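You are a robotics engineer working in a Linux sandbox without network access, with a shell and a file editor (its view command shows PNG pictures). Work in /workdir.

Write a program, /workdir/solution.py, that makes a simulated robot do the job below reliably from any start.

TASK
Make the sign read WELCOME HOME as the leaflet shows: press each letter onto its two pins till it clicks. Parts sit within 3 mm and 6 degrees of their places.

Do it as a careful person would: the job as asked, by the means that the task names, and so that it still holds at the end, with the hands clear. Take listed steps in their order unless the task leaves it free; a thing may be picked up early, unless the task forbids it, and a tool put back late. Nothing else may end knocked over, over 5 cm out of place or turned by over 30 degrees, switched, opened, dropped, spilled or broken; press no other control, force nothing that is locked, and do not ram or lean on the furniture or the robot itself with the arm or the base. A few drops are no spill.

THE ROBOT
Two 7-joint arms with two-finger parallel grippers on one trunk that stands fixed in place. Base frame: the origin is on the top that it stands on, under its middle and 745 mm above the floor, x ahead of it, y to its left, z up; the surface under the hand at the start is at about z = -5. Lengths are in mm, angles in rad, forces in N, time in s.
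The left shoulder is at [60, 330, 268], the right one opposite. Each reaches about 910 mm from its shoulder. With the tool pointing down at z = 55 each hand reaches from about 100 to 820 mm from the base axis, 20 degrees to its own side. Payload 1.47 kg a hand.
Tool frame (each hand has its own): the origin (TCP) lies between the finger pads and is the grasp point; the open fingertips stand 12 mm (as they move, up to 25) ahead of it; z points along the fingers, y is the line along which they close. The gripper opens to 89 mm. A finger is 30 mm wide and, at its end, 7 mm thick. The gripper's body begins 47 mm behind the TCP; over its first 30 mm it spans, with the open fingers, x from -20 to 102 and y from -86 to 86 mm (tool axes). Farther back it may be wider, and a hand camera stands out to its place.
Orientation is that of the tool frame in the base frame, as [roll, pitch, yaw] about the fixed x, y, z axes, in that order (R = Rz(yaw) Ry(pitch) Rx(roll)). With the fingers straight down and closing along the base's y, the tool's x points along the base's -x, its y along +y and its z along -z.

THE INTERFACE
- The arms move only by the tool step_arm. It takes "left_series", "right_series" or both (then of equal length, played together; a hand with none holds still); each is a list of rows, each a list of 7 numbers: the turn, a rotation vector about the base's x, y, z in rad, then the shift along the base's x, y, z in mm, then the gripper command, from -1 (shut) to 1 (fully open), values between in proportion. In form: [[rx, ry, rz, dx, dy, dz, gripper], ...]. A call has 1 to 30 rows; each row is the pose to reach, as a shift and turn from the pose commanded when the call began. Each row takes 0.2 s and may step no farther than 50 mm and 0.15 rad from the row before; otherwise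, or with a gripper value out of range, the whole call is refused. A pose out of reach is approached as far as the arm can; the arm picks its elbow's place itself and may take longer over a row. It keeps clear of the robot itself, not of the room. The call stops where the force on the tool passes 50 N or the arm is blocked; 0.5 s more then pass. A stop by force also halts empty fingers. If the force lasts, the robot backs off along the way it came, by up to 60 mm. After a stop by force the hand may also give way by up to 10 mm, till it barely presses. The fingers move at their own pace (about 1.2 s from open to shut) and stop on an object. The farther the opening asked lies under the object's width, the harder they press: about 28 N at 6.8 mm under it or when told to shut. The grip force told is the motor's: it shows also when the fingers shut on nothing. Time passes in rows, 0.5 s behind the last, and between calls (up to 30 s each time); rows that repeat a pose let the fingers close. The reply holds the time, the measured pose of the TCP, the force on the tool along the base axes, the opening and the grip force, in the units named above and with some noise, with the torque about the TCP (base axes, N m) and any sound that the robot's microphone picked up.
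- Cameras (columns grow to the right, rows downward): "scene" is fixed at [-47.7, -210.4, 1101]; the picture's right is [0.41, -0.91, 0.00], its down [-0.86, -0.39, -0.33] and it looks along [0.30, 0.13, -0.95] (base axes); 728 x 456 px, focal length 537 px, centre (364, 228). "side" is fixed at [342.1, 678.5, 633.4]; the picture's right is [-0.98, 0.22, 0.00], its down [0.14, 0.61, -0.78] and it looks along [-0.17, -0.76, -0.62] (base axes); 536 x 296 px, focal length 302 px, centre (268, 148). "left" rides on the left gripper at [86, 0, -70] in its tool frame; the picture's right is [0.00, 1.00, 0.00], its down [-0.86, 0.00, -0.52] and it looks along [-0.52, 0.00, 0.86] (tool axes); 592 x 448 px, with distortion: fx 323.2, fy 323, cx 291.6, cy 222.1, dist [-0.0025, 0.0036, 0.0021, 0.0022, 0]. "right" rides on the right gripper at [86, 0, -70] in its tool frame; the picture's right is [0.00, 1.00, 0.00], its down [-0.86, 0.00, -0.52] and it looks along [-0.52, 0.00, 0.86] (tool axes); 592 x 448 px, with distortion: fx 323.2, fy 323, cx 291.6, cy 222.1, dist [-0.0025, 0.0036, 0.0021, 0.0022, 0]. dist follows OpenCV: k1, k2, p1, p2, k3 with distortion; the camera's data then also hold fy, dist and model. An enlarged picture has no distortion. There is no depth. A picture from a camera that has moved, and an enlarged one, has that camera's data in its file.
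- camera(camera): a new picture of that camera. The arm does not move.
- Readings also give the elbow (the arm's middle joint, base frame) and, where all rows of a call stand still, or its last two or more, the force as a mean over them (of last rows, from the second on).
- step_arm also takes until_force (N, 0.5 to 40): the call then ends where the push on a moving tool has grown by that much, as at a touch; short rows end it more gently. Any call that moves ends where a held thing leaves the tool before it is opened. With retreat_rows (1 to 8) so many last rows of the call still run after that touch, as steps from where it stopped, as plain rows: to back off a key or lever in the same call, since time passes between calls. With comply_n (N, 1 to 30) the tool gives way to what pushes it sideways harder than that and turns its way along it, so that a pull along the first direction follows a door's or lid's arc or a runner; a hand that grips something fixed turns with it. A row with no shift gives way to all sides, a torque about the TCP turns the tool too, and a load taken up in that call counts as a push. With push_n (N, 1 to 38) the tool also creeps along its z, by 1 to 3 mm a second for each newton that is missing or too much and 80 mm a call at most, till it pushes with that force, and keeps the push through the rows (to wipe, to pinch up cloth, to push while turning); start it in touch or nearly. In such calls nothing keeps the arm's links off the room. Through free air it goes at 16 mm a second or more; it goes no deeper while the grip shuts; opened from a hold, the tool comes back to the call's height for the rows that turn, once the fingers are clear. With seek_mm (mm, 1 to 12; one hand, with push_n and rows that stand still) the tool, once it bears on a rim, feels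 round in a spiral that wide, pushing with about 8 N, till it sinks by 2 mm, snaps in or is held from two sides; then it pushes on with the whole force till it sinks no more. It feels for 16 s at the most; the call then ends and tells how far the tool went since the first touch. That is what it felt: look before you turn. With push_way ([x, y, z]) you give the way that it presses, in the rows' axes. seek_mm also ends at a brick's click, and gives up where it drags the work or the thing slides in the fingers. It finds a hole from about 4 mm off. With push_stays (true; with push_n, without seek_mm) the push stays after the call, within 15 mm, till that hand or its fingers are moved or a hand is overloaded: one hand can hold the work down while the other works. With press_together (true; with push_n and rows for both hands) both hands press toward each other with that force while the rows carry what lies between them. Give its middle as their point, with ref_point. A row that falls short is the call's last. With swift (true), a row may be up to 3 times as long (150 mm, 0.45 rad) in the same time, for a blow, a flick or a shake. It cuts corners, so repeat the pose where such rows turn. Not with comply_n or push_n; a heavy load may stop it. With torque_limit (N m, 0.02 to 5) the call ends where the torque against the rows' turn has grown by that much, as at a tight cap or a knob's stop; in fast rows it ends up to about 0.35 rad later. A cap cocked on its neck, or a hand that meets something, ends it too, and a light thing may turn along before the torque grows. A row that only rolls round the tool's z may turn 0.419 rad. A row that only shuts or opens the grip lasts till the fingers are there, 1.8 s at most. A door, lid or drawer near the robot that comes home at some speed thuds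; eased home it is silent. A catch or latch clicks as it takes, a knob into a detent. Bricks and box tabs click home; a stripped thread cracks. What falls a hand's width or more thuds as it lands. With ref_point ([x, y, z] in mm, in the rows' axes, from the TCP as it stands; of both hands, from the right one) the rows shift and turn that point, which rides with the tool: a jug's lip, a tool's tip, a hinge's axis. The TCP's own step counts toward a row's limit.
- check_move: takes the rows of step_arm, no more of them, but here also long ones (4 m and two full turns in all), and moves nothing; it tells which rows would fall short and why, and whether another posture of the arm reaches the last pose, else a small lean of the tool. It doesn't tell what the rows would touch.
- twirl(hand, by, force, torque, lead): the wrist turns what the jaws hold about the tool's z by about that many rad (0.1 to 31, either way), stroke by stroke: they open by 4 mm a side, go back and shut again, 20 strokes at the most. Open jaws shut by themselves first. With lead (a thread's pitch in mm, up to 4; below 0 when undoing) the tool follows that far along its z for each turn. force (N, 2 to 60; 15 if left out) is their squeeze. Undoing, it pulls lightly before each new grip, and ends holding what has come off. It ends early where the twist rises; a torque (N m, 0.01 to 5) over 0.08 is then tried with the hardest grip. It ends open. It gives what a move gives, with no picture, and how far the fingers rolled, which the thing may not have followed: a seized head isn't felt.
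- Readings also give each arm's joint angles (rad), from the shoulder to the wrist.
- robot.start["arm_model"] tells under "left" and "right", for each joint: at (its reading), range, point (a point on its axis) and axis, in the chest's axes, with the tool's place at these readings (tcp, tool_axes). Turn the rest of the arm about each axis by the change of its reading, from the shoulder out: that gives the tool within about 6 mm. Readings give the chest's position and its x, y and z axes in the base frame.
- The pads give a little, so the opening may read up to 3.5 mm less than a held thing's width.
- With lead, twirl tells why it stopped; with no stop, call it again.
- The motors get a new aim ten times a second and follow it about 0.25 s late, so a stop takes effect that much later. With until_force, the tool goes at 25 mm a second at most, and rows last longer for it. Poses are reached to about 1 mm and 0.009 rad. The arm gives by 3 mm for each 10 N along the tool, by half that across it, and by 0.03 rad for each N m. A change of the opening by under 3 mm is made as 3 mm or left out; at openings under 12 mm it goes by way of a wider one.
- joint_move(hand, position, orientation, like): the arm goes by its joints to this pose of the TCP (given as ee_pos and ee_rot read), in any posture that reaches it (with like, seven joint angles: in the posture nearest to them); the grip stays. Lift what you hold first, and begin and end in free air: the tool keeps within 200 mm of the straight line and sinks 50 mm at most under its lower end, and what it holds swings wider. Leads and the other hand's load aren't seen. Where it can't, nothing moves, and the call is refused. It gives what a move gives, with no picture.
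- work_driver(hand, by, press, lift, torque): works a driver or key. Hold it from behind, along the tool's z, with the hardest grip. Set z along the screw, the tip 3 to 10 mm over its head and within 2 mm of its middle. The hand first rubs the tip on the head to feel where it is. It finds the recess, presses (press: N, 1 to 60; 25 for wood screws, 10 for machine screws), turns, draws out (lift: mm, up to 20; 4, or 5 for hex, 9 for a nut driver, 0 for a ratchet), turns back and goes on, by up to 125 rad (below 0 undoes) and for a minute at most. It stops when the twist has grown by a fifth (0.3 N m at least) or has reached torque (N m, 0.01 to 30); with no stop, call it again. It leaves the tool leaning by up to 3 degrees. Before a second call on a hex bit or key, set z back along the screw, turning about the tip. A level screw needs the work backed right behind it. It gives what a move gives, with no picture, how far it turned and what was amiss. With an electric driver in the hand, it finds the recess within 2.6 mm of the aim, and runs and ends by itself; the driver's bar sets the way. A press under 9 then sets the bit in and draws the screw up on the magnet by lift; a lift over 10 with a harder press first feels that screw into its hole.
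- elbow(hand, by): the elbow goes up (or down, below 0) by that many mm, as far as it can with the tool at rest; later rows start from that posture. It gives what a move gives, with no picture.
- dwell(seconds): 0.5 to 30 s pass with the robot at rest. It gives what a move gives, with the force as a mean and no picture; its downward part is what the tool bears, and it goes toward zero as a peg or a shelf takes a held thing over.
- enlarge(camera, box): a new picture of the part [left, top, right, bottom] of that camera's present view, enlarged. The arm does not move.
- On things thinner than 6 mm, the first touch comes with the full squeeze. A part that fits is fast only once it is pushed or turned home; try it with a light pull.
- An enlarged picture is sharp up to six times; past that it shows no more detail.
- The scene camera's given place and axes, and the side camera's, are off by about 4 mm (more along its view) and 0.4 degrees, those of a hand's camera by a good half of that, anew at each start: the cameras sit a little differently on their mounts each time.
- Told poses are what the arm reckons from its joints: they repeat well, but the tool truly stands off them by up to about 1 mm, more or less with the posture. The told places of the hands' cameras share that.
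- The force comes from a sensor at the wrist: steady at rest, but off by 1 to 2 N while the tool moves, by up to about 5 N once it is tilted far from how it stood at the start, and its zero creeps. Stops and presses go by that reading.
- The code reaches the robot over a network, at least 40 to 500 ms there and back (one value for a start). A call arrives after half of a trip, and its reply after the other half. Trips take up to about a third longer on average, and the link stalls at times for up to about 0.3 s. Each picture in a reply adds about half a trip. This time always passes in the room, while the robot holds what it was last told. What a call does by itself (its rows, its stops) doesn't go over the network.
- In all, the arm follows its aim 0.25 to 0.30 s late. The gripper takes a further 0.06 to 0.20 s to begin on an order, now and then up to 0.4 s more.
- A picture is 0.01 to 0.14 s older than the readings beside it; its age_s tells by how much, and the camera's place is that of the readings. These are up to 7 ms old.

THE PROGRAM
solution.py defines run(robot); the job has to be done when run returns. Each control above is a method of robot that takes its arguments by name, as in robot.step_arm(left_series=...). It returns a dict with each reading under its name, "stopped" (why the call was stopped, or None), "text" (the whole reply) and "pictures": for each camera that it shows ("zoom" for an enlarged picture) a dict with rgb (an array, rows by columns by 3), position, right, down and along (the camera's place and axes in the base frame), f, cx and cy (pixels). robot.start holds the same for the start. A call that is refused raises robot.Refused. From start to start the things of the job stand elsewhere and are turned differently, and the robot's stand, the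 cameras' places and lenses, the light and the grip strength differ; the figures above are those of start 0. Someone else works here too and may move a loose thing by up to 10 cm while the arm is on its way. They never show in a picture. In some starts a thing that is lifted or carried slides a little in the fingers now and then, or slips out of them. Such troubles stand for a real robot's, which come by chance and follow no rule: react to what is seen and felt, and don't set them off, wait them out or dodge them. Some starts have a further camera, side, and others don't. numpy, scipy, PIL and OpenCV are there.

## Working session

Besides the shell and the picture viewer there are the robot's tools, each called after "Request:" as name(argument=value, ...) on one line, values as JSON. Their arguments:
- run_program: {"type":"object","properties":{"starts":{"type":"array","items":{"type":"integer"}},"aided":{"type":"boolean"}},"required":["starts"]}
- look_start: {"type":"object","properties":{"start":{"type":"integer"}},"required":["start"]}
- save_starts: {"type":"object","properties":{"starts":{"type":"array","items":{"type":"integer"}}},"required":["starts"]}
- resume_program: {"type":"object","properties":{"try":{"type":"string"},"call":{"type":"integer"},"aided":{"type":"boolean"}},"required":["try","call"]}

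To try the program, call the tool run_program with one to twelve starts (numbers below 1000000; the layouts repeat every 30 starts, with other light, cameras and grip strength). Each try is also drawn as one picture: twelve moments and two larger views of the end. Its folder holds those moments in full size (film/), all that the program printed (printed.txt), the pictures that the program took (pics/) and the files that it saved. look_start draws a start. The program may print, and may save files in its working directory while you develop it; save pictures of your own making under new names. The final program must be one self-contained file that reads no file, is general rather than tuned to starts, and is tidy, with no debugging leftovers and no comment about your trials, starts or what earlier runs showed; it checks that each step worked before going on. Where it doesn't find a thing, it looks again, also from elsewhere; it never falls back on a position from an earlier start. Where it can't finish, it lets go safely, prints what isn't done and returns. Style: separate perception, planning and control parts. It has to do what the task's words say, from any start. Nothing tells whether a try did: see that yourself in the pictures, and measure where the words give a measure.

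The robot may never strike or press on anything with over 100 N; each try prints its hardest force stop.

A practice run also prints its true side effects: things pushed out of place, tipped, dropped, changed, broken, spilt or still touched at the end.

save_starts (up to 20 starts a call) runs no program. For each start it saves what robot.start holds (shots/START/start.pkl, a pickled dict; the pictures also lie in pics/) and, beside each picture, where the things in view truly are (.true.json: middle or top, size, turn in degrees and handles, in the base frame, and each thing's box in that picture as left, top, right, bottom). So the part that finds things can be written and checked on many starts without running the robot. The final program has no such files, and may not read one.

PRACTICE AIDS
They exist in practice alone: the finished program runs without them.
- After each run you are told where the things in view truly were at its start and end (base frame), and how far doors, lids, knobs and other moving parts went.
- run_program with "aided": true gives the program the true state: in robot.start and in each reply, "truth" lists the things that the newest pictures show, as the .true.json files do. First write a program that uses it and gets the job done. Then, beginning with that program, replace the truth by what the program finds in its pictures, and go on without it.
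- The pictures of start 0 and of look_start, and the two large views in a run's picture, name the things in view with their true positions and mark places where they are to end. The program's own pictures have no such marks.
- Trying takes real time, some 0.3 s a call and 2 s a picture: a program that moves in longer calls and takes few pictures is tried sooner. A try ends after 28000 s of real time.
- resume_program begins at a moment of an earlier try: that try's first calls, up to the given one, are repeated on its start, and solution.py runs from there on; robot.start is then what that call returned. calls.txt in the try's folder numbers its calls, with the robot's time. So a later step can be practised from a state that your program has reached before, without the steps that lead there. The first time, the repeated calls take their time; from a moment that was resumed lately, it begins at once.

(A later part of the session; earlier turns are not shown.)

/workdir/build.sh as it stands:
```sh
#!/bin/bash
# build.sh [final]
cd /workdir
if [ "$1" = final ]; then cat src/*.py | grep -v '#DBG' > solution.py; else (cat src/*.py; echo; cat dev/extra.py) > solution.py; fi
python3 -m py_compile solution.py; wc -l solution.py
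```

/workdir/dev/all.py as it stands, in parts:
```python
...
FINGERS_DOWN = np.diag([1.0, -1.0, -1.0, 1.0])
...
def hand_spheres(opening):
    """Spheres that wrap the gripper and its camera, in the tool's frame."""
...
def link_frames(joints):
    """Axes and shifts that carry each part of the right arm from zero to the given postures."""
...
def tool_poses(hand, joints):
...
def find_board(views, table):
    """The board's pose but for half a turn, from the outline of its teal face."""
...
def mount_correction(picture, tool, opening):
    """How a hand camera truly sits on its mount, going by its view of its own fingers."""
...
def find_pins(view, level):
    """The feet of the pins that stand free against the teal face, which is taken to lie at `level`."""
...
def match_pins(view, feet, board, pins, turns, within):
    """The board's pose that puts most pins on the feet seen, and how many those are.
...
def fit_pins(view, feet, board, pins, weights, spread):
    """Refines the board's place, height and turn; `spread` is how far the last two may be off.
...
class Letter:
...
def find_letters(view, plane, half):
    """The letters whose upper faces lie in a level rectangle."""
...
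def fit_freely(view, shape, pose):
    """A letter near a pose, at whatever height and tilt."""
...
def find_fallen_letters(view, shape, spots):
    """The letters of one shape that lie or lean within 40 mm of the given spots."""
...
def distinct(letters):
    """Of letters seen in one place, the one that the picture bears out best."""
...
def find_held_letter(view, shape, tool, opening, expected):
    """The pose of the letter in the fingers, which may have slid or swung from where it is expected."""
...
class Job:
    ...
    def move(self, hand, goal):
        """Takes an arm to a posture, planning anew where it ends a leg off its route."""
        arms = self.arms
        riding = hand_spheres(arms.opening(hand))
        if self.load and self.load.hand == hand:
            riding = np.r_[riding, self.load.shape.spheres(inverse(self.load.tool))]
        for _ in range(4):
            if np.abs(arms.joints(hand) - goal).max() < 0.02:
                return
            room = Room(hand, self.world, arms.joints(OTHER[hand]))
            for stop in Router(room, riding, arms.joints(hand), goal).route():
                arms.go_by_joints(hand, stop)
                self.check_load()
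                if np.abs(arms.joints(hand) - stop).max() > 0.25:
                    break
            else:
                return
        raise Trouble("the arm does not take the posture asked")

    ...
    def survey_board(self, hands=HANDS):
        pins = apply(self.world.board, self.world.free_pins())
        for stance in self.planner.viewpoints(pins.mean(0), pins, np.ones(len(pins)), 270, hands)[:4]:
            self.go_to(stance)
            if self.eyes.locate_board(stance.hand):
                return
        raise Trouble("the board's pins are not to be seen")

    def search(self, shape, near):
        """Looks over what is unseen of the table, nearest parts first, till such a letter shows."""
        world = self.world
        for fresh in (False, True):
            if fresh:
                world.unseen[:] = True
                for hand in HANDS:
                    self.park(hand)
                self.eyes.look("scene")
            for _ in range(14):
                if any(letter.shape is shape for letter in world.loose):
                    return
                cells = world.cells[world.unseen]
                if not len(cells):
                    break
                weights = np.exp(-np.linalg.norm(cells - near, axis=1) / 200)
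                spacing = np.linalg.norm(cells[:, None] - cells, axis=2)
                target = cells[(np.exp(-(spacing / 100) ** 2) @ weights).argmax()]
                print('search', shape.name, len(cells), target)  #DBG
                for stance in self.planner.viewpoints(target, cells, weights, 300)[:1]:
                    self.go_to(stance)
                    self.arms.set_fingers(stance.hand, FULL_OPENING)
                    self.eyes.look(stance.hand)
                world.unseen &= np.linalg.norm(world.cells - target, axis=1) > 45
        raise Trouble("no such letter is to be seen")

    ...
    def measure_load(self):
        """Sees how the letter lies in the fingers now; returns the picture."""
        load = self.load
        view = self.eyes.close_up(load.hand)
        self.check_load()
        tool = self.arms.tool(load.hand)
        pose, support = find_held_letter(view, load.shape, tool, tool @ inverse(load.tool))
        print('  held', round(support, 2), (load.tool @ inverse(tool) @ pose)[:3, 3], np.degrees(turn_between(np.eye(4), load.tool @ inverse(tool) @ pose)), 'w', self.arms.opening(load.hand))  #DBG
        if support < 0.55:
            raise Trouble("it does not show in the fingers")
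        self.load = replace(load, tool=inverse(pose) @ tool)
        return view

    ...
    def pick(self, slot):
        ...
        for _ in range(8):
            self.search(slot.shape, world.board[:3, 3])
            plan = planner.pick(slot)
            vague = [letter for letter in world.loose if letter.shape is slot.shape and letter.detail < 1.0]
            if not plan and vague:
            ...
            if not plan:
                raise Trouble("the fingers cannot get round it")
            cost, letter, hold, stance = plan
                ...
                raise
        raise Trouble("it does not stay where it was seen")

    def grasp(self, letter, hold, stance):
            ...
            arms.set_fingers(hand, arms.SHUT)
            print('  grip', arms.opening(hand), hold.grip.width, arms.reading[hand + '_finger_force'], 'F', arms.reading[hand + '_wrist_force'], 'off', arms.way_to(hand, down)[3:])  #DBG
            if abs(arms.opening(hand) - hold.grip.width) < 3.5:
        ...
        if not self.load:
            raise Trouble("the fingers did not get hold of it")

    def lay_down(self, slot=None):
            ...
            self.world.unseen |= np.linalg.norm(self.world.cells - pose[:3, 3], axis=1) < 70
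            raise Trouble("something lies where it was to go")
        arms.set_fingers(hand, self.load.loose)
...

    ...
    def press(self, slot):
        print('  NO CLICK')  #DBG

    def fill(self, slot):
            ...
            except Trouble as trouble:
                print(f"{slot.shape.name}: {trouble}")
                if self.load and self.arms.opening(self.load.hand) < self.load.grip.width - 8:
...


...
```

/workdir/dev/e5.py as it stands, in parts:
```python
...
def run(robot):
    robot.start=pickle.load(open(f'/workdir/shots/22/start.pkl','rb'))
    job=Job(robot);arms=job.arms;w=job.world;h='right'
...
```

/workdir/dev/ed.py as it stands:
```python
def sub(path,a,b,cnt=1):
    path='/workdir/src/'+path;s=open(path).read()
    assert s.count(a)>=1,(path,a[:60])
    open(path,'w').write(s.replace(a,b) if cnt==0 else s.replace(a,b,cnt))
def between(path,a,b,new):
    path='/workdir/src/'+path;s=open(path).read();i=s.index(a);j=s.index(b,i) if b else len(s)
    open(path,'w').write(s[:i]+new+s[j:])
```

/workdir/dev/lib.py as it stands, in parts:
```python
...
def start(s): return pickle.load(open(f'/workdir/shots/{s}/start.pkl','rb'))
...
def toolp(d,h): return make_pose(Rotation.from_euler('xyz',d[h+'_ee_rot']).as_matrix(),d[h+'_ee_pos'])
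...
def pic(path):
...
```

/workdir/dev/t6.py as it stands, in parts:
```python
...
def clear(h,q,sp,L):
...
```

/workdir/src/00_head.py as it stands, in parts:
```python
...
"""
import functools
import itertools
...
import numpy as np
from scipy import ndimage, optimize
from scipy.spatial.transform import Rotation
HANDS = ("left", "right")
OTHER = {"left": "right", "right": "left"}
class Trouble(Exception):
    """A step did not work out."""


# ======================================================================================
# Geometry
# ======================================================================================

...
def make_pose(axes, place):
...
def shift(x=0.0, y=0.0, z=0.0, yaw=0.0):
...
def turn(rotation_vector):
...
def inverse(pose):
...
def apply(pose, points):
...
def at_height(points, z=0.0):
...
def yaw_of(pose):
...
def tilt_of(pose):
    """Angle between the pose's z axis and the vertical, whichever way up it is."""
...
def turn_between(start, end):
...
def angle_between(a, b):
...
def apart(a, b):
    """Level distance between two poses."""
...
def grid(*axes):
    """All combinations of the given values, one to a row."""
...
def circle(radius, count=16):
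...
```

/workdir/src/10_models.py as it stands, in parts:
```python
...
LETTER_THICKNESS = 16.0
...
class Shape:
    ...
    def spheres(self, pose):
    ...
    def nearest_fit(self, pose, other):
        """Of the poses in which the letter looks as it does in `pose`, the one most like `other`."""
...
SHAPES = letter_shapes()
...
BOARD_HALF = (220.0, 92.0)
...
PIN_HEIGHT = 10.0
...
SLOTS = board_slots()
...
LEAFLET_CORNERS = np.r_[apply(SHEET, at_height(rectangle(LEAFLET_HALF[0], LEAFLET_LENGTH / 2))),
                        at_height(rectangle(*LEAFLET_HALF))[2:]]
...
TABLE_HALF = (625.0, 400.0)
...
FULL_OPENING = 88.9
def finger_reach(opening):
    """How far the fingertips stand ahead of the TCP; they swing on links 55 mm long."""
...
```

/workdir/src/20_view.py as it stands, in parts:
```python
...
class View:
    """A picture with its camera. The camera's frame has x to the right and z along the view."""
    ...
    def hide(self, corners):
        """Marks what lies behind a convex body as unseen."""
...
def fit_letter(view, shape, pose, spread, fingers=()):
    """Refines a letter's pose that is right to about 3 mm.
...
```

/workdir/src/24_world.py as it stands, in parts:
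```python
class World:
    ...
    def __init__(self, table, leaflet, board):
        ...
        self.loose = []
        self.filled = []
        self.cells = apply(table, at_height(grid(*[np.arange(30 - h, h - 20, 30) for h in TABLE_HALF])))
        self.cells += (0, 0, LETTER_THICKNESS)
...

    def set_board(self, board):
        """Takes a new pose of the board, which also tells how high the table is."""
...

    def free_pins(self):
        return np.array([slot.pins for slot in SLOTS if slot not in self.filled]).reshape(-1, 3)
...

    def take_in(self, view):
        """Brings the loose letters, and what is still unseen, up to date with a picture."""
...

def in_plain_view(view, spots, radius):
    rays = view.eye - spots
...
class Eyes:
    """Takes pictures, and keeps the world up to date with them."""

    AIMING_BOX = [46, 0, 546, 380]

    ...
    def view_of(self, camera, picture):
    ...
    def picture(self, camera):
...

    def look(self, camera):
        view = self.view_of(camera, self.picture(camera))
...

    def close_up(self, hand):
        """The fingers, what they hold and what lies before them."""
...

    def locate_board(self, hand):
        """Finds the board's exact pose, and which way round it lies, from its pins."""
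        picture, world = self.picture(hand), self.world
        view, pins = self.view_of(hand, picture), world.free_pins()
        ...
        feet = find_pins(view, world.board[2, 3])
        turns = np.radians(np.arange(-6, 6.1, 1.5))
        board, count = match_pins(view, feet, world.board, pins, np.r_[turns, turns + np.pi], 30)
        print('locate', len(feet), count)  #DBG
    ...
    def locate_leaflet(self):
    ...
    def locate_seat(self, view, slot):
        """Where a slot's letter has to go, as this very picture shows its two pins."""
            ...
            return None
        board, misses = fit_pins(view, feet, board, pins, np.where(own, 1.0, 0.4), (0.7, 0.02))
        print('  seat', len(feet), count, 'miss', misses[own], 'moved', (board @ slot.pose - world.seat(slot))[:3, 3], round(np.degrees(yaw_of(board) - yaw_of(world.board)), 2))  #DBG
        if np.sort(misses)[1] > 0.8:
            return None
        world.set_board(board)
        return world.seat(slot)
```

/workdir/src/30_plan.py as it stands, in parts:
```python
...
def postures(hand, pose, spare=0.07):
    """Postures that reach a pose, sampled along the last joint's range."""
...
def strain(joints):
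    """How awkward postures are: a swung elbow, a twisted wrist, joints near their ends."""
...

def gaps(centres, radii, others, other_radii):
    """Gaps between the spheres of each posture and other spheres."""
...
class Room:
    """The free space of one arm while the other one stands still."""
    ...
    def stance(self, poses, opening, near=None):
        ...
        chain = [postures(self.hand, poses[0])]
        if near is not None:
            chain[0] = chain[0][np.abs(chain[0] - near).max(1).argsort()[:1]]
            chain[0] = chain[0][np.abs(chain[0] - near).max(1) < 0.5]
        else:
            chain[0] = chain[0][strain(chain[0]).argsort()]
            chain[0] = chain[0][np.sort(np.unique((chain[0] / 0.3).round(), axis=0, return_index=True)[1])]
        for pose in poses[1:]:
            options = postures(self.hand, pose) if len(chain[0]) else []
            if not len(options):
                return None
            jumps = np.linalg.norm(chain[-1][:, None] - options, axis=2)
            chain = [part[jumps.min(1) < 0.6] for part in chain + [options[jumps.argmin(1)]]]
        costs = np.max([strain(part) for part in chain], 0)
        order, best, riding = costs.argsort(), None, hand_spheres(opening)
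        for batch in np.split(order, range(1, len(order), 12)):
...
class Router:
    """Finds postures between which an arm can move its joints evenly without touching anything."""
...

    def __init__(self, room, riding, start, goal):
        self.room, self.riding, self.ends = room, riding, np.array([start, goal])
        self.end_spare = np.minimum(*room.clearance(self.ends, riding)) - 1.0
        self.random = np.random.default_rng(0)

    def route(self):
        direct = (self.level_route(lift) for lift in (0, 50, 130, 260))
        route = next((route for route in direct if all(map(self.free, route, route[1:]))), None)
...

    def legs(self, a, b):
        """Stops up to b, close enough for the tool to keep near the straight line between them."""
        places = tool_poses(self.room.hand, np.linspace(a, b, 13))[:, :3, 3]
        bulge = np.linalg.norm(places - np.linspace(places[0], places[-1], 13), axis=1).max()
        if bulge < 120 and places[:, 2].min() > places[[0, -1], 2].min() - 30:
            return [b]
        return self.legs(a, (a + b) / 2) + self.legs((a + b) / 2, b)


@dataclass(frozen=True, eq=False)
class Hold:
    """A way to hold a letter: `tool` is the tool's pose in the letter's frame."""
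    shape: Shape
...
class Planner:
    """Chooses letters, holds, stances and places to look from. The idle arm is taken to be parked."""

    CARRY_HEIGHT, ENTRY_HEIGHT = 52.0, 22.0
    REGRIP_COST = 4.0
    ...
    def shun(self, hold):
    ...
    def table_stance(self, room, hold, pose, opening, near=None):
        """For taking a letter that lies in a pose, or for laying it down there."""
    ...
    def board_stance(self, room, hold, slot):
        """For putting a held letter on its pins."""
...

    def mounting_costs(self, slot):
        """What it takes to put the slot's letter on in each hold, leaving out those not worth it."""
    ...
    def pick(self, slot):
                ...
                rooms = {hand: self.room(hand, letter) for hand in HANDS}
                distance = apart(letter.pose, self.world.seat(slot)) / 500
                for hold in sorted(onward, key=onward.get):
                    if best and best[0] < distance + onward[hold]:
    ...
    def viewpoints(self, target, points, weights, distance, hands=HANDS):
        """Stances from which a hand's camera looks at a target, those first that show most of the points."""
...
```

```bash
cd /workdir/dev && cat > t13.py <<'EOF'
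from lib import *
o=pickle.load(open('../runs/010_start5/out.pkl','rb'))
k=3;slot=SLOTS[k]
S=shift(*o['seat'][:3,3],np.radians(-88.52));B0=S@inverse(slot.pose);pins=np.concatenate([s.pins for s in SLOTS])
names=[f'{s.shape.name}{i}{j}' for i,s in enumerate(SLOTS) for j in 'ab']
def res(v,B):
    feet=apply(inverse(B),find_pins(v,B[2,3]));out=[]
    for n,p in zip(names,pins):
        d=feet-p;i=np.linalg.norm(d,axis=1).argmin()
        if np.linalg.norm(d[i])<3: out.append(f'{n} {d[i,0]:+.1f},{d[i,1]:+.1f}')
    print('  '.join(out),'eye',apply(inverse(B),v.eye).round())
print(B0[:3,3])
for tag,T,q,p in o['seq']: res(View(p,correction=o['corr']),B0)
for f in sorted(glob.glob('../runs/008_start5/pics/00[1-9]*.json'))[:1]:
    d=start(5);h=f.split('_')[-1][:-5]
    v=View(pic(f[:-5]),correction=mount_correction(d['pictures'][h],toolp(d,h),88.9)[0])
    B,_=fit_pins(v,find_pins(v,11),B0,pins,np.ones(22),(5,.1));print(h,B[:3,3],np.degrees(yaw_of(B)));res(v,B)
EOF
python3 t13.py
```

```text
[ 371.62 -127.05    9.26]
C3a -0.0,-0.1  C3b +0.3,+0.1  E6a +0.7,-1.0  E6b +1.0,-0.7  O8b -0.6,-0.6  M9a -0.7,-0.6  M9b -1.1,-0.3  E10a -1.2,-0.4  E10b -0.4,-0.8 eye [-47.  54. 130.]
C3a -0.4,-0.2  C3b -0.2,-0.0  O4b -0.1,-0.5  M5b +0.2,-0.9  E6a +0.3,-1.1  E6b +0.5,-0.8  O8a -1.2,-0.5  O8b -1.0,-0.6  M9a -1.3,-0.5  M9b -1.6,-0.3  E10a -1.4,-0.7 eye [-67.  49. 130.]
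C3a -0.5,-0.3  O4b +0.0,-0.7  E6b +0.6,-0.9  O8a -1.2,-0.6  O8b -1.1,-0.8  M9a -1.6,-0.3  M9b -1.5,-0.7  E10a -1.4,-1.0 eye [-87.  44. 130.]
O4a -0.5,-0.4  O4b -0.5,-0.7  M5a -0.9,-0.8  O8a -1.5,-0.4  O8b -1.5,-0.5  M9a -2.1,+0.0  M9b -2.1,-0.4 eye [-87.  45. 108.]
O4a -0.1,-0.5  O4b -0.0,-0.8  M5a -0.2,-0.9  O8a -1.2,-0.6  O8b -1.2,-0.7  M9a -1.7,-0.3  M9b -1.7,-0.6 eye [-86.  45. 104.]
O4a -0.3,-0.5  O4b -0.1,-0.8  O8b -1.3,-0.6  M9a -1.9,-0.1  M9b -1.9,-0.5 eye [-88.  43.  95.]
right [ 370.63 -125.98   11.71] -88.52703882690167
W0a +0.2,-0.1  W0b +0.1,-0.1  E1a -0.0,-0.1  E1b -0.1,-0.1  L2a -0.1,-0.1  L2b -0.1,-0.1  C3a -0.0,-0.0  C3b +0.1,+0.0  O4a +0.1,+0.0  O4b -0.0,-0.1  M5a -0.0,-0.0  M5b +0.1,+0.1  E6a +0.4,+0.1  E6b +0.3,+0.2  H7a -0.1,+0.2  H7b +0.0,+0.3  O8a +0.1,+0.2  O8b +0.0,+0.1  M9a -0.1,-0.0  M9b -0.5,-0.1  E10a -0.3,-0.1  E10b -0.2,-0.1 eye [-90. -81. 234.]
```

```bash
cd /workdir/dev && python3 - <<'EOF'
from ed import *
sub('24_world.py','''        self.filled = []
''','''        self.filled = []
''')
between('24_world.py','    def take_in(','def in_plain_view(','''    def on_board(self, pose):
        return (np.abs((inverse(self.board) @ pose)[:2, 3]) < BOARD_HALF).all()

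    def on_table(self, pose):
        """Whether a letter in this pose lies flat on the bare table."""
        height = pose[2, 3] - self.table[2, 3]
        return tilt_of(pose) < 0.1 and height < LETTER_THICKNESS + 8 and not self.on_board(pose)

    def take_in(self, view, fallen=()):
        """Brings the loose letters, and what is still unseen, up to date with a picture."""
        flat = find_letters(view, self.table @ shift(z=LETTER_THICKNESS), TABLE_HALF)
        raised = [fit_freely(view, known.shape, known.pose) for known in self.loose if not self.on_table(known.pose)]
        seen = distinct([letter for letter in flat if not self.on_board(letter.pose)]
                        + [letter for letter in [*raised, *fallen] if letter.support > 0.7 and letter.detail > 1.0
                           and not self.on_table(letter.pose) and not self.is_mounted(letter)])
        for k, letter in enumerate(seen):
            for known in self.loose:
                if (known.shape is letter.shape and known.detail > 1.3 * letter.detail
                        and apart(known.pose, letter.pose) < 6 / letter.detail
                        and angle_between(known.shape.nearest_fit(letter.pose, known.pose), known.pose) < 0.1):
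                    seen[k] = known
        self.loose = seen + [known for known in self.loose
                             if all(apart(known.pose, letter.pose) > 30 for letter in seen)
                             and not in_plain_view(view, known.pose[None, :3, 3], 38)[0]]
        self.unseen &= ~in_plain_view(view, self.cells, 30)

    def is_mounted(self, letter):
        return any(slot.shape is letter.shape and apart(letter.pose, self.seat(slot)) < 8 for slot in self.filled)


''')
between('24_world.py','    def look(self','    def close_up(','''    def view(self, camera):
        view = self.view_of(camera, self.picture(camera))
        view.hide(apply(self.world.leaflet, LEAFLET_CORNERS * 1.01))
        return view

    def look(self, camera):
        self.world.take_in(self.view(camera))

    def look_for_fallen(self, hand, shape, spot):
        view = self.view(hand)
        spots = at_height(spot[:2] + grid(*[(-80, 0, 80)] * 2), self.world.table[2, 3] + 2 * LETTER_THICKNESS)
        fallen = find_fallen_letters(view, shape, spots)
        print('  fallen', [(l.pose[:3, 3], round(tilt_of(l.pose), 2), round(l.support, 2)) for l in fallen])  #DBG
        self.world.take_in(view, fallen)

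''')
sub('24_world.py','[46, 0, 546, 380]','[20, 0, 572, 418]')
between('24_world.py','    def locate_board(','        picture, world','''    def spot_board(self):
        """Finds about where the board lies now."""
        board, score = find_board([self.view("scene")], self.world.table)
        if score > 0.15:
            self.world.set_board(min(board, board @ shift(yaw=np.pi), key=lambda way: angle_between(way, self.world.board)))

    def locate_board(self, hand, ways_round):
        """Finds the board's exact pose, and which way round it lies, from its pins."""
''')
sub('24_world.py','''        turns = np.radians(np.arange(-6, 6.1, 1.5))
        board, count = match_pins(view, feet, world.board, pins, np.r_[turns, turns + np.pi], 30)''','''        turns = grid(ways_round, np.radians(np.arange(-6, 6.1, 1.5))).sum(1)
        board, count = match_pins(view, feet, world.board, pins, turns, 30)''')
sub('24_world.py','(0.7, 0.02)','(0.7, 0.008)')
sub('24_world.py','np.where(own, 1.0, 0.4)','np.where(own, 0.8, 0.4)')
sub('24_world.py','''        if np.sort(misses)[1] > 0.8:
            return None
        world.set_board(board)
        return world.seat(slot)
''','''        if misses[own].max() > 0.8 and (misses < 1.2).sum() < 4:
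            return None
        world.set_board(board)
        return world.seat(slot)

    def shows_mounted(self, view, slot):
        seat = self.world.seat(slot)
        pose, support = fit_letter(view, slot.shape, seat, (3, 3, 3, 0.02, 0.02, 0.05))
        print('  mounted', slot.shape.name, round(support, 2), (pose - seat)[:3, 3], round(angle_between(pose, seat), 3))  #DBG
        return support > 0.7 and np.linalg.norm((pose - seat)[:3, 3]) < 6 and angle_between(pose, seat) < 0.06
''')
# planning
sub('30_plan.py','def gaps(','''def agility(joints):
    """How far a posture is from one in which the tool cannot move in some direction."""
    poses = tool_poses("right", joints + np.r_[np.zeros((1, 7)), 1e-4 * np.eye(7)])
    rates = [np.r_[(pose - poses[0])[:3, 3] / 400, turn_between(poses[0], pose)] for pose in poses[1:]]
    return 1e4 * np.linalg.svd(rates, compute_uv=False)[-1]


def figure(joints):
    """Where the elbow, the wrist and the hand's camera stand; much alike for postures that look alike."""
    frames = link_frames(joints)
    marks = ((1, (0, 20, 0)), (3, (52, -60, 293)), (5, (-25, -100, 635)), (7, (-187, 0, 812)))
    return np.concatenate([frames[link][0] @ point + frames[link][1] for link, point in marks], 1)


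def unlikeness(these, those):
    """For each pair of postures, about how far the arm's parts stand apart."""
    return spatial.distance.cdist(figure(np.atleast_2d(these)), figure(np.atleast_2d(those)))


def gaps(''')
sub('00_head.py','ndimage, optimize','ndimage, optimize, spatial')
between('30_plan.py','        if near is not None:\n','        costs = np.max([strain','''        if near is not None:
            jumps = unlikeness(near, chain[0])[0]
            chain[0] = chain[0][jumps == jumps.min(initial=120.0)]
        else:
            chain[0] = chain[0][strain(chain[0]).argsort()]
            chain[0] = chain[0][np.sort(np.unique((chain[0] / 0.3).round(), axis=0, return_index=True)[1])]
        for pose in poses[1:]:
            options = postures(self.hand, pose) if len(chain[0]) else []
            if not len(options):
                return None
            jumps = spatial.distance.cdist(chain[-1], options)
            jumps = np.minimum(jumps, np.where(np.abs(chain[-1][:, 1:2]) < 0.2, unlikeness(chain[-1], options) / 200, 9))
            chain = [part[jumps.min(1) < 0.6] for part in chain + [options[jumps.argmin(1)]]]
''')
between('30_plan.py','    def legs(','@dataclass(frozen=True, eq=False)','''    def legs(self, a, b):
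        """Stops up to b, so close that the tool keeps near the straight line and the robot finds each posture."""
        places = tool_poses(self.room.hand, np.linspace(a, b, 13))[:, :3, 3]
        bulge = np.linalg.norm(places - np.linspace(places[0], places[-1], 13), axis=1).max()
        stride = np.abs(b - a)[:6].max() * (1 + self.care)
        if bulge < 120 and places[:, 2].min() > places[[0, -1], 2].min() - 30 and stride < max(0.2, 18 * agility(b) ** 2):
            return [b]
        middle = max((a + share * (b - a) for share in (0.5, 0.35, 0.65)), key=lambda stop: min(agility(stop), 0.25))
        return self.legs(a, middle) + self.legs(middle, b)


''')
sub('30_plan.py','''    def __init__(self, room, riding, start, goal):
        self.room, self.riding, self.ends = room, riding, np.array([start, goal])''','''    def __init__(self, room, riding, start, goal, care=0):
        """With more `care`, the route has shorter legs and may take another way."""
        self.room, self.riding, self.ends, self.care = room, riding, np.array([start, goal]), care''')
sub('30_plan.py','default_rng(0)','default_rng(care)')
sub('30_plan.py','for lift in (0, 50, 130, 260))','for lift in (0, 50, 130, 260)[self.care // 2:])')
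sub('30_plan.py','ENTRY_HEIGHT = 52.0, 22.0','ENTRY_HEIGHT = 52.0, 23.0')
sub('30_plan.py','''                distance = apart(letter.pose, self.world.seat(slot)) / 500
''','''                distance = apart(letter.pose, self.world.seat(slot)) / 500 if self.world.on_table(letter.pose) else -50
''')
sub('30_plan.py','''    def mounting_costs(''','''    def press_stance(self, slot, share, hand):
        """For pressing on a mounted letter with shut fingers, so far along the line between its pins."""
        first, second = slot.shape.holes
        spot = self.world.seat(slot) @ shift(*(first + share * (second - first)), 0, np.arctan2(*(second - first)[::-1]))
        for lean in (0.0, 0.25, -0.25):
            options = []
            for room, yaw in itertools.product(map(lambda side: self.room(side, slot), HANDS), np.arange(8) * np.pi / 4):
                tips = spot @ shift(yaw=yaw)
                if share in (0, 1) or not lean and abs(np.sin(yaw)) < 0.1:
                    tool = tips @ turn((0, lean, 0)) @ shift(-15 * np.sign(lean), 0, finger_reach(0.0)) @ FINGERS_DOWN
                    stance = room.stance([shift(z=height) @ tool for height in (36, 2)], 0.0)
                    if stance:
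                        options.append((stance.cost + abs(np.sin(yaw)) + 2 * (room.hand != hand), stance))
            if options:
                return min(options, key=lambda option: option[0])[1]
        return None

    def mounting_costs(''')
EOF
cat > ../src/40_control.py <<'EOF'
# ======================================================================================
# Control
# ======================================================================================

class Arms:
    """Moves the arms, and keeps their latest readings, what they hold and the sounds heard."""

    SHUT = 0.0

    def __init__(self, robot):
        self.robot, self.reading = robot, robot.start
        self.asked = {hand: self.opening(hand) for hand in HANDS}
        self.load = None
        self.sounds = ""

    def tool(self, hand):
        return make_pose(Rotation.from_euler("xyz", self.reading[hand + "_ee_rot"]).as_matrix(),
                         self.reading[hand + "_ee_pos"])

    def joints(self, hand):
        return np.array(self.reading[hand + "_joint angles"])

    def opening(self, hand):
        return float(self.reading[hand + "_grip_width"])

    def load_pose(self):
        return self.tool(self.load.hand) @ inverse(self.load.tool)

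    def load_is_lost(self):
        return self.load is not None and self.opening(self.load.hand) < self.load.grip.width - 8

    def clicked(self):
        return "snap" in self.sounds or "click" in self.sounds

    def call(self, control, **arguments):
        """Runs one of the robot's controls; tells why it stopped early, if it did."""
        try:
            self.reading = control(**arguments)
        except self.robot.Refused as refusal:
            raise Refusal(f"the robot refused a move: {refusal}") from None
        self.sounds += str(self.reading.get("heard", ""))
        if self.reading.get('heard'): print('  heard', self.reading['heard'])  #DBG
        if self.reading['stopped'] and 'as much as' not in self.reading['stopped'] and 'sank and bears' not in self.reading['stopped']: print('  STOP', self.reading['time_s'], self.reading['stopped'][:150])  #DBG
        if self.load_is_lost():
            raise Trouble("it slipped out of the fingers")
        return self.reading["stopped"]

    def rest(self):
        self.call(self.robot.dwell, seconds=0.5)

    def step(self, hand, change, count, **options):
        """Turns and shifts the tool by `change` in so many even rows."""
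        command = min(1.0, 2 * self.asked[hand] / FULL_OPENING - 1)
        rows = [[float(v) * (k + 1) / count for v in change] + [command] for k in range(count)]
        return self.call(self.robot.step_arm, **{hand + "_series": rows}, **options)

    def set_fingers(self, hand, opening):
        if abs(opening - self.asked[hand]) > 1.0:
            self.asked[hand] = opening
            self.step(hand, np.zeros(6), 1)

    def way_to(self, hand, pose):
        now = self.tool(hand)
        return np.r_[turn_between(now, pose), pose[:3, 3] - now[:3, 3]]

    def head_for(self, hand, pose, stride, **options):
        way = self.way_to(hand, pose)
        count = np.ceil(max(np.linalg.norm(way[:3]) / 0.1, np.linalg.norm(way[3:]) / stride, 1))
        return self.step(hand, way, int(min(count, 30)), **options)

    def expect_free(self, stopped):
        """Checks the outcome of a move that was to touch nothing."""
        if stopped and "left the tool" in stopped:
            self.rest()
        elif stopped:
            raise Trouble(stopped)

    def glide(self, hand, pose, within=3.0):
        """Takes the tool straight to a pose nearby, through free air."""
        for _ in range(4):
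            if np.linalg.norm(self.way_to(hand, pose) * (30, 30, 90, 1, 1, 0.3)) < within:
                return
            self.expect_free(self.head_for(hand, pose, 15.0))
        if np.linalg.norm(self.way_to(hand, pose)[3:]) > 3.0:
            raise Trouble("the arm falls short of a pose")

    def feel_toward(self, hand, pose, force, stride=2.5):
        """Moves slowly toward a pose till the push grows by `force`; tells how far short of it the tool is."""
        self.head_for(hand, pose, stride, until_force=force)
        return float(np.linalg.norm(self.way_to(hand, pose)[3:]))

    def seek(self, hand, force, reach):
        """Pushes down and feels round in a spiral till the load sinks in."""
        self.step(hand, np.zeros(6), 2, push_n=force, seek_mm=reach, push_way=[0, 0, -1])

    def go_by_joints(self, hand, joints):
        pose = tool_poses(hand, joints[None])[0]
        q0 = self.joints(hand)  #DBG
        self.expect_free(self.call(self.robot.joint_move, hand=hand, like=joints.tolist(), position=pose[:3, 3].tolist(),
                                   orientation=Rotation.from_matrix(pose[:3, :3]).as_euler("xyz").tolist()))
        print('   jm', hand, pose[:3, 3].round(), joints, 'off', unlikeness(self.joints(hand), joints).max().round(), 'dq', np.abs(q0 - joints).max().round(2), 't', self.reading['time_s'])  #DBG


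EOF
python3 - <<'EOF'
from ed import *
sub('00_head.py','''    """A step did not work out."""
''','''    """A step did not work out."""


class Refusal(Trouble):
    """The robot did not take a move."""
''')
EOF
cat > ../src/50_task.py <<'EOF'
# ======================================================================================
# Task
# ======================================================================================

class Job:
    TOUCH_FORCE, SEEK_FORCE, GRIP_PRESS, TIP_PRESS = 5.0, 12.0, 17.0, 38.0
    TRIES = 10

    def __init__(self, robot):
        self.arms = Arms(robot)
        self.eyes = Eyes(robot, self.arms)
        self.world = self.eyes.world
        self.planner = Planner(self.world, {hand: self.arms.joints(hand) for hand in HANDS})
        self.clicked = set()

    # Getting about

    def move(self, hand, goal):
        """Takes an arm to a posture, planning anew where a leg is refused or ends off the route."""
        arms = self.arms
        riding = hand_spheres(arms.opening(hand))
        if arms.load and arms.load.hand == hand:
            riding = np.r_[riding, arms.load.shape.spheres(inverse(arms.load.tool))]
        for care in range(5):
            if unlikeness(arms.joints(hand), goal).item() < 8:
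                return
            room = Room(hand, self.world, arms.joints(OTHER[hand]))
            if all(self.reach(hand, stop) for stop in Router(room, riding, arms.joints(hand), goal, care).route()):
                return
        raise Trouble("the arm does not take the posture asked")

    def reach(self, hand, joints):
        try:
            self.arms.go_by_joints(hand, joints)
        except Refusal:
            print('  REFUSED', self.arms.joints(hand), joints, agility(joints))  #DBG
            return False
        return unlikeness(self.arms.joints(hand), joints).item() < 60

    def park(self, hand):
        if unlikeness(self.arms.joints(hand), self.planner.parking[hand]).item() > 40:
            self.move(hand, self.planner.parking[hand])

    def go_to(self, stance):
        self.park(OTHER[stance.hand])
        self.move(stance.hand, stance.joints)

    def rise(self, hand):
        """Takes a hand that is down among the things straight up to where it travels."""
        tool = self.arms.tool(hand)
        lack = self.world.table[2, 3] + self.planner.CARRY_HEIGHT + 25 - tool[2, 3]
        if lack > 6:
            self.arms.glide(hand, shift(z=lack) @ tool)

    # Looking

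    def look_at(self, spot, distance):
        """Brings a hand's camera over a spot; tells which hand that is, if any."""
        points = spot + at_height(np.r_[circle(30, 6), circle(80, 6)])
        for stance in self.planner.viewpoints(spot, points, np.ones(len(points)), distance)[:1]:
            self.go_to(stance)
            self.arms.set_fingers(stance.hand, FULL_OPENING)
            return stance.hand
        return None

    def survey_board(self, ways_round=(0.0,)):
        pins = apply(self.world.board, self.world.free_pins())
        stances = self.planner.viewpoints(pins.mean(0), pins, np.ones(len(pins)), 270)[:6]
        for stance in sorted(stances, key=lambda stance: bool(self.arms.load) and stance.hand == self.arms.load.hand):
            self.go_to(stance)
            if self.eyes.locate_board(stance.hand, ways_round):
                return True
        return False

    def find_board_anew(self, ways_round=(0.0,)):
        for hand in HANDS:
            self.park(hand)
        self.eyes.spot_board()
        if not self.survey_board(ways_round):
            raise Trouble("the board's pins are not to be seen")

    def search(self, shape):
        """Looks for a letter: over what is unseen of the table, then on the board, then everywhere again."""
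        world = self.world
        if self.scan_table(shape):
            return
        for x in (-140, 0, 140):
            if self.find_fallen(shape, apply(world.board, (x, 0, 0))):
                return
        world.unseen[:] = True
        for hand in HANDS:
            self.park(hand)
        self.eyes.look("scene")
        if not self.scan_table(shape):
            raise Trouble("no such letter is to be seen")

    def scan_table(self, shape):
        world = self.world
        for _ in range(14):
            cells = world.cells[world.unseen]
            if world.loose_of(shape) or not len(cells):
                break
            weights = np.exp(-np.linalg.norm(cells - world.board[:3, 3], axis=1) / 200)
            target = cells[(np.exp(-(spatial.distance.cdist(cells, cells) / 100) ** 2) @ weights).argmax()]
            print(' search', shape.name, len(cells), target)  #DBG
            for stance in self.planner.viewpoints(target, cells, weights, 300)[:1]:
                self.go_to(stance)
                self.arms.set_fingers(stance.hand, FULL_OPENING)
                self.eyes.look(stance.hand)
            world.unseen &= np.linalg.norm(world.cells - target, axis=1) > 45
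        return bool(world.loose_of(shape))

    def find_fallen(self, shape, spot, distance=230):
        """Looks round a spot for one more letter of a shape, however it lies."""
        known = len(self.world.loose_of(shape))
        hand = self.look_at(spot, distance)
        if hand:
            self.eyes.look_for_fallen(hand, shape, spot)
        return len(self.world.loose_of(shape)) > known

    def measure_load(self):
        """Sees how the letter lies in the fingers now; returns the picture."""
        arms, load = self.arms, self.arms.load
        view = self.eyes.close_up(load.hand)
        tool = arms.tool(load.hand)
        pose, support = find_held_letter(view, load.shape, tool, arms.opening(load.hand), arms.load_pose())
        print('  held', round(support, 2), (load.tool @ inverse(tool) @ pose)[:3, 3], np.degrees(turn_between(np.eye(4), load.tool @ inverse(tool) @ pose)), 'w', self.arms.opening(load.hand))  #DBG
        if support < 0.6:
            raise Trouble("it does not show in the fingers")
        arms.load = replace(load, tool=inverse(pose) @ tool)
        return view

    # Handling letters

    def pick(self, slot):
        world, planner, arms = self.world, self.planner, self.arms
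        for _ in range(8):
            self.search(slot.shape)
            plan = planner.pick(slot)
            vague = [letter for letter in world.loose_of(slot.shape) if letter.detail < 1.0]
            if not plan and vague:
                vague[0].detail = 1.0
                self.eyes.look(self.look_at(vague[0].pose[:3, 3], 220) or "scene")
                continue
            if not plan:
                raise Trouble("the fingers cannot get round it")
            cost, letter, hold, stance = plan
            print(' pick', letter.pose[:3, 3], round(np.degrees(yaw_of(letter.pose))), hold.hand, hold.shape.grips.index(hold.grip), 'lean', round(tilt_of(hold.tool), 1), 'play', hold.play, 'cost', round(cost, 1), round(stance.cost, 1))  #DBG
            if arms.asked[hold.hand] > hold.wide:
                arms.set_fingers(hold.hand, hold.wide)
            try:
                self.go_to(stance)
                arms.set_fingers(hold.hand, hold.wide)
                self.eyes.look(hold.hand)
                for seen in world.loose_of(slot.shape):
                    pose = seen.shape.nearest_fit(seen.pose, letter.pose)
                    if seen is not letter and apart(pose, letter.pose) < 20 and angle_between(pose, letter.pose) < 0.2:
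                        print('  seen', pose[:3, 3], round(seen.support, 2), round(tilt_of(pose), 3))  #DBG
                        stance = planner.table_stance(planner.room(hold.hand, seen), hold, pose, hold.wide, arms.joints(hold.hand))
                        if stance:
                            return self.grasp(seen, hold, stance)
                if letter in world.loose:
                    raise Trouble("it does not show from over it")
            except Trouble:
                planner.shun(hold)
                raise
        raise Trouble("it does not stay where it was seen")

    def grasp(self, letter, hold, stance):
        arms, hand = self.arms, hold.hand
        above, halfway, down = stance.poses
        arms.glide(hand, halfway, 1.5)
        if arms.feel_toward(hand, down, self.TOUCH_FORCE, 4.0) < 4.0:
            arms.set_fingers(hand, arms.SHUT)
            print('  grip', round(arms.opening(hand) - hold.grip.width, 1), arms.reading[hand + '_finger_force'], 'F', arms.reading[hand + '_wrist_force'], 'off', arms.way_to(hand, down)[3:])  #DBG
            if abs(arms.opening(hand) - hold.grip.width) < 3.5:
                arms.load = hold
                self.world.loose.remove(letter)
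            else:
                arms.set_fingers(hand, hold.wide)
        arms.glide(hand, above)
        if not arms.load:
            raise Trouble("the fingers did not get hold of it")

    def let_go(self):
        load, self.arms.load = self.arms.load, None
        self.arms.set_fingers(load.hand, load.loose)

    def lay_down(self, slot=None):
        """Lays the held letter on the table; with a slot, so that it can be taken in a hold that suits it."""
        arms, hand, shape = self.arms, self.arms.load.hand, self.arms.load.shape
        pose, stance = self.planner.lay_down(arms.load, arms.tool(hand)[:3, 3], slot)
        print(' lay', pose[:3, 3], round(stance.cost, 1))  #DBG
        self.go_to(stance)
        with contextlib.suppress(Trouble):
            self.measure_load()
        tool = pose @ arms.load.tool
        arms.glide(hand, shift(z=30) @ tool)
        if arms.feel_toward(hand, shift(z=-4) @ tool, 3.0) > 15:
            self.world.unseen |= np.linalg.norm(self.world.cells - pose[:3, 3], axis=1) < 70
            raise Trouble("something lies where it was to go")
        self.world.loose.append(Letter(shape, pose, detail=1.0))
        self.let_go()
        arms.glide(hand, arms.tool(hand) @ shift(z=-self.planner.CARRY_HEIGHT))

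    def mount(self, slot, stance):
        """Lines the held letter up with its pins, slides it onto them and pushes it down."""
        arms, hand = self.arms, stance.hand
        print(' mount', round(stance.cost, 1))  #DBG
        self.go_to(stance)
        seat = self.eyes.locate_seat(self.measure_load(), slot)
        if seat is None:
            self.find_board_anew()
            raise Trouble("its pins were not where they had been")
        seat = slot.shape.nearest_fit(seat, arms.load_pose())
        tool = seat @ arms.load.tool
        arms.glide(hand, shift(z=self.planner.ENTRY_HEIGHT) @ tool, 0.8)
        print('  above', arms.way_to(hand, tool) * (57, 57, 57, 1, 1, 1))  #DBG
        arms.sounds = ""
        arms.feel_toward(hand, shift(z=-3) @ tool, self.TOUCH_FORCE, 2.0)
        for _ in range(2):
            print('  down', (inverse(tool) @ arms.tool(hand))[:3, 3])  #DBG
            if 3.5 < (arms.tool(hand) - tool)[2, 3] < PIN_HEIGHT + 3.5:
                arms.seek(hand, self.SEEK_FORCE, 3.0)
            else: break  #DBG
        if (arms.tool(hand) - tool)[2, 3] > 5.5:
            raise Trouble("it does not slide onto its pins")
        arms.feel_toward(hand, shift(z=-12) @ arms.tool(hand), self.GRIP_PRESS, 1.5)
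        print('  pressed', (inverse(tool) @ arms.tool(hand))[:3, 3], np.degrees(turn_between(tool, arms.tool(hand))), arms.reading[hand + '_wrist_force'], bool(arms.reading['stopped']))  #DBG
        if not arms.clicked():
            self.measure_load()
            if apart(arms.load_pose(), seat) > 3.5 or angle_between(arms.load_pose(), seat) > 0.1:
                raise Trouble("it came down beside its pins")
        self.world.filled.append(slot)
        self.let_go()
        self.rise(hand)

    def press(self, slot, hand):
        """Presses on a letter that sits on its pins till it clicks: between the pins, then over each."""
        arms = self.arms
        for share in (0.5, 0, 1, 0, 1):
            if arms.clicked() and (share != 0.5 or not ALWAYS_PRESS):
                break
            stance = self.planner.press_stance(slot, share, hand)
            if stance:
                arms.set_fingers(stance.hand, arms.SHUT)
                self.go_to(stance)
                arms.glide(stance.hand, shift(z=10) @ stance.poses[1])
                arms.feel_toward(stance.hand, shift(z=-24) @ stance.poses[1], self.TIP_PRESS, 1.2)
                print('  tip press', share, stance.hand, arms.way_to(stance.hand, stance.poses[1])[3:], arms.reading[stance.hand + '_wrist_force'], bool(arms.reading['stopped']))  #DBG
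                arms.glide(stance.hand, stance.poses[0])
        if arms.clicked():
            self.clicked.add(slot)
        else: print('  NO CLICK')  #DBG

    # The leaflet's steps

    def advance(self, slot, regrip):
        """Takes the next step toward having a slot's letter clicked onto its pins."""
        arms, planner = self.arms, self.planner
        if slot not in self.world.filled:
            if not arms.load:
                self.pick(slot)
            stance = None if regrip else planner.board_stance(planner.room(arms.load.hand), arms.load, slot)
            if not stance or stance.cost > min(planner.mounting_costs(slot).values()) + planner.REGRIP_COST:
                self.lay_down(slot)
                return False
            self.mount(slot, stance)
        self.press(slot, min(HANDS, key=lambda hand: apart(arms.tool(hand), self.world.seat(slot))))
        return True

    def recover(self):
        """Gets the hands clear after a trouble, and looks for a letter that has slipped out."""
        arms, lost = self.arms, None
        if arms.load_is_lost():
            lost, spot, arms.load = arms.load, arms.load_pose()[:3, 3], None
        for hand in HANDS:
            self.rise(hand)
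        if lost:
            spot[2] = self.world.table[2, 3] + LETTER_THICKNESS
            any(self.find_fallen(lost.shape, spot, distance) for distance in (230, 170))

    def fill(self, slot):
        misses = 0
        for _ in range(self.TRIES):
            try:
                self.recover()
                misses = misses if self.arms.load else 0
                if self.advance(slot, regrip=misses >= 3):
                    return
            except Trouble as trouble:
                print(f"{slot.shape.name}: {trouble}", self.arms.reading['time_s'])
                misses += 1

    def put_away(self):
        """Lays down what is still held, and takes both hands clear."""
        for _ in range(3):
            with contextlib.suppress(Trouble):
                self.recover()
                if self.arms.load:
                    self.lay_down()
                for hand in HANDS:
                    self.park(hand)
                return

    def inspect(self):
        """The slots whose letters are seen to sit in their places."""
        world, good = self.world, []
        for distance in (260, 200, 160):
            doubtful = [slot for slot in world.filled if slot not in good]
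            if doubtful:
                spots = np.array([world.seat(slot)[:3, 3] for slot in doubtful])
                for stance in self.planner.viewpoints(spots.mean(0), spots, np.ones(len(spots)), distance)[:1]:
                    self.go_to(stance)
                    self.arms.set_fingers(stance.hand, FULL_OPENING)
                    view = self.eyes.view(stance.hand)
                    good += [slot for slot in doubtful if self.eyes.shows_mounted(view, slot)]
        return good

    def begin(self):
        either_way = (0.0, np.pi)
        if not self.survey_board(either_way):
            self.find_board_anew(either_way)
        self.eyes.locate_leaflet()
        print('board', self.world.board[:3, 3], np.degrees(yaw_of(self.world.board)), 'leaflet', self.world.leaflet[:3, 3], ''.join(l.shape.name for l in self.world.loose))  #DBG

    def work(self):
        for slot in SLOTS:
            if slot not in self.clicked:
                print('SLOT', slot.shape.name, self.arms.reading['time_s'])  #DBG
                self.fill(slot)
                if self.arms.load:
                    self.put_away()
        good = self.inspect()
        print('RESULT', len(good), len(self.clicked), self.arms.reading['time_s'])  #DBG


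def run(robot):
    job = Job(robot)
    try:
        job.begin()
        job.work()
    except Trouble as trouble:
        print(f"Not done: {trouble}")
    job.put_away()
EOF
python3 - <<'EOF'
from ed import *
sub('00_head.py','import functools','import contextlib\nimport functools')
sub('24_world.py','''    def free_pins(''','''    def loose_of(self, shape):
        return [letter for letter in self.loose if letter.shape is shape]

    def free_pins(''')
EOF
cat > extra.py <<'EOF'
import pickle as _pk, os as _os, builtins as _b, time as _t
np.set_printoptions(precision=2,suppress=True,linewidth=200)
ALWAYS_PRESS=True
_log=open('log.txt','w');_t0=_t.time()
def print(*a):
    _b.print(*a,file=_log,flush=True)
    s=' '.join(map(str,a))
    if not s.startswith((' ','SLOT','board','locate')) or any(k in s for k in ('STOP','REFUSED','NO CLICK')): _b.print(s[:170])
def _dump(job):
    w,a=job.world,job.arms;l=a.load
    st=dict(t=a.reading['time_s'],w={k:getattr(w,k) for k in ('table','leaflet','board')},unseen=np.packbits(w.unseen),
        loose=[(x.shape.name,x.pose,x.support,x.detail) for x in w.loose],filled=[SLOTS.index(s) for s in w.filled],clicked=[SLOTS.index(s) for s in job.clicked],
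        asked=dict(a.asked),load=l and (l.shape.name,l.hand,l.shape.grips.index(l.grip),l.tool,l.cost,l.play),q={h:a.joints(h) for h in HANDS},sounds=a.sounds)
    with open('states.pkl','ab') as f: _pk.dump(st,f)
def _restore(job,folder,t):
    with open(folder+'/states.pkl','rb') as f:
        try:
            while True:
                s=_pk.load(f)
                if s['t']<=t+.01: st=s
        except EOFError: pass
    w,a=job.world,job.arms
    for k,v in st['w'].items(): setattr(w,k,v)
    w.unseen=np.unpackbits(st['unseen'])[:len(w.cells)]>0
    w.loose=[Letter(SHAPES[n],*r) for n,*r in st['loose']];w.filled=[SLOTS[i] for i in st['filled']];job.clicked={SLOTS[i] for i in st['clicked']}
    a.asked=st['asked'];l=st['load'];a.sounds=st['sounds']
    a.load=l and Hold(SHAPES[l[0]],l[1],SHAPES[l[0]].grips[l[2]],*l[3:])
    return st
_init,_call=Job.__init__,Arms.call
def _init2(self,robot): _init(self,robot);self.arms.job=self
def _call2(self,*a,**k): _dump(self.job);return _call(self,*a,**k)
Job.__init__,Arms.call=_init2,_call2
def resumed(robot,name):
    robot.start=_pk.load(open(f'/workdir/runs/{name}/start.pkl','rb'));_pk.dump(robot.start,open('start.pkl','wb'))
    r=robot.dwell(seconds=.5)
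    job=Job(robot);job.arms.reading=r
    _restore(job,f'/workdir/runs/{name}',r['time_s']-.5);return job
_run=run
def run(robot):
    if robot.start.get('time_s',1)==0:
        _pk.dump(robot.start,open('start.pkl','wb'));_run(robot)
    else:
        job=resumed(robot,open('/workdir/dev/resume.txt').read().strip());job.work();job.put_away()
    print('real',round(_t.time()-_t0),'cpu',round(_t.process_time()))
EOF
cd .. && ./build.sh
```

```text
1923 solution.py
```

Request:
run_program(starts=[22,5])

```text
start 22: the program ran to its end; ended at 860 s after 421 calls; force stops 0; side effects: none; picture: runs/013_start22/film.png
truly, at the start (base frame, mm): sign board middle [305.0, -66.0, 5.0], turned -89.0 degrees; wooden w letter middle [319.0, -515.0, 0.0], turned 141.0 degrees; wooden e letter middle [110.0, -87.0, 0.0], turned 157.0 degrees; wooden l letter middle [440.0, -256.0, 0.0], turned -17.0 degrees; wooden c letter middle [409.0, 227.0, 0.0], turned -26.0 degrees; wooden o letter middle [240.0, -423.0, 0.0], turned 98.0 degrees; wooden m letter middle [527.0, 168.0, 0.0], turned -8.0 degrees; wooden e letter middle [352.0, -427.0, 0.0], turned 15.0 degrees; wooden h letter middle [529.0, 330.0, 0.0], turned -7.0 degrees; wooden o letter middle [267.0, 215.0, 0.0], turned 71.0 degrees; wooden m letter middle [544.0, -413.0, 0.0], turned 86.0 degrees; wooden e letter middle [246.0, 395.0, 0.0], turned -77.0 degrees; sign leaflet middle [597.0, -124.0, 124.0], turned -93.0 degrees
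truly, at the end (base frame, mm): sign board middle [283.0, -60.0, 5.0], turned -87.0 degrees; wooden w letter middle [317.0, 103.0, 16.0], turned -87.0 degrees; wooden e letter middle [320.0, 43.0, 16.0], turned -87.0 degrees; wooden l letter middle [322.0, -5.0, 16.0], turned -88.0 degrees; wooden c letter middle [325.0, -57.0, 16.0], turned -87.0 degrees; wooden o letter middle [240.0, -33.0, 17.0], turned 92.0 degrees; wooden m letter middle [243.0, -93.0, 16.0], turned -87.0 degrees; wooden e letter middle [334.0, -230.0, 16.0], turned -87.0 degrees; wooden h letter middle [237.0, 22.0, 16.0], turned -87.0 degrees; wooden o letter middle [328.0, -114.0, 16.0], turned 93.0 degrees; wooden m letter middle [544.0, -413.0, 0.0], turned 86.0 degrees; wooden e letter middle [246.0, -149.0, 16.0], turned -87.0 degrees
M: it does not show from over it 282.3
M: it does not show in the fingers 301.1
M: it does not show in the fingers 303.9
M: it does not show in the fingers 306.8
M: it does not show in the fingers 341.4
M: it does not show in the fingers 345.4
M: it does not show in the fingers 349.2
M: it does not show in the fingers 384.4
M: it came down beside its pins 636.9
M: its pins were not where they had been 653.0
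M: it came down beside its pins 691.0
RESULT 10 10 854.3
real 1403 cpu 56

start 5: the program ran to its end; ended at 694 s after 355 calls; force stops 0; side effects: none; picture: runs/013_start5/film.png
truly, at the start (base frame, mm): sign board middle [370.0, -126.0, 7.0], turned -89.0 degrees; wooden w letter middle [334.0, -486.0, 2.0], turned -30.0 degrees; wooden e letter middle [448.0, 158.0, 2.0], turned 67.0 degrees; wooden l letter middle [462.0, -414.0, 2.0], turned -60.0 degrees; wooden c letter middle [341.0, 384.0, 2.0], turned 130.0 degrees; wooden o letter middle [213.0, -399.0, 2.0], turned 71.0 degrees; wooden m letter middle [209.0, -16.0, 2.0], turned -56.0 degrees; wooden e letter middle [260.0, -625.0, 2.0], turned 170.0 degrees; wooden h letter middle [267.0, 181.0, 2.0], turned -147.0 degrees; wooden o letter middle [199.0, 94.0, 2.0], turned -44.0 degrees; wooden m letter middle [133.0, -464.0, 2.0], turned -82.0 degrees; wooden e letter middle [416.0, 300.0, 2.0], turned -178.0 degrees; sign leaflet middle [603.0, -163.0, 127.0], turned -95.0 degrees
truly, at the end (base frame, mm): sign board middle [365.0, -124.0, 7.0], turned -88.0 degrees; wooden w letter middle [401.0, 38.0, 18.0], turned -88.0 degrees; wooden e letter middle [404.0, -22.0, 19.0], turned -88.0 degrees; wooden l letter middle [405.0, -70.0, 18.0], turned -88.0 degrees; wooden c letter middle [407.0, -122.0, 18.0], turned -88.0 degrees; wooden o letter middle [322.0, -96.0, 18.0], turned -88.0 degrees; wooden m letter middle [411.0, -239.0, 18.0], turned -88.0 degrees; wooden e letter middle [412.0, -295.0, 18.0], turned -88.0 degrees; wooden h letter middle [320.0, -41.0, 18.0], turned 92.0 degrees; wooden o letter middle [409.0, -179.0, 18.0], turned -88.0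 degrees; wooden m letter middle [324.0, -156.0, 18.0], turned -88.0 degrees; wooden e letter middle [326.0, -212.0, 18.0], turned -88.0 degrees
E: it came down beside its pins 114.1
  STOP 373.9 stopped in row 4 (right hand): the held thing left the tool; the commanded pose is now the measured one
E: it slipped out of the fingers 373.9
M: the fingers did not get hold of it 562.5
RESULT 11 11 689.3
real 952 cpu 34
```

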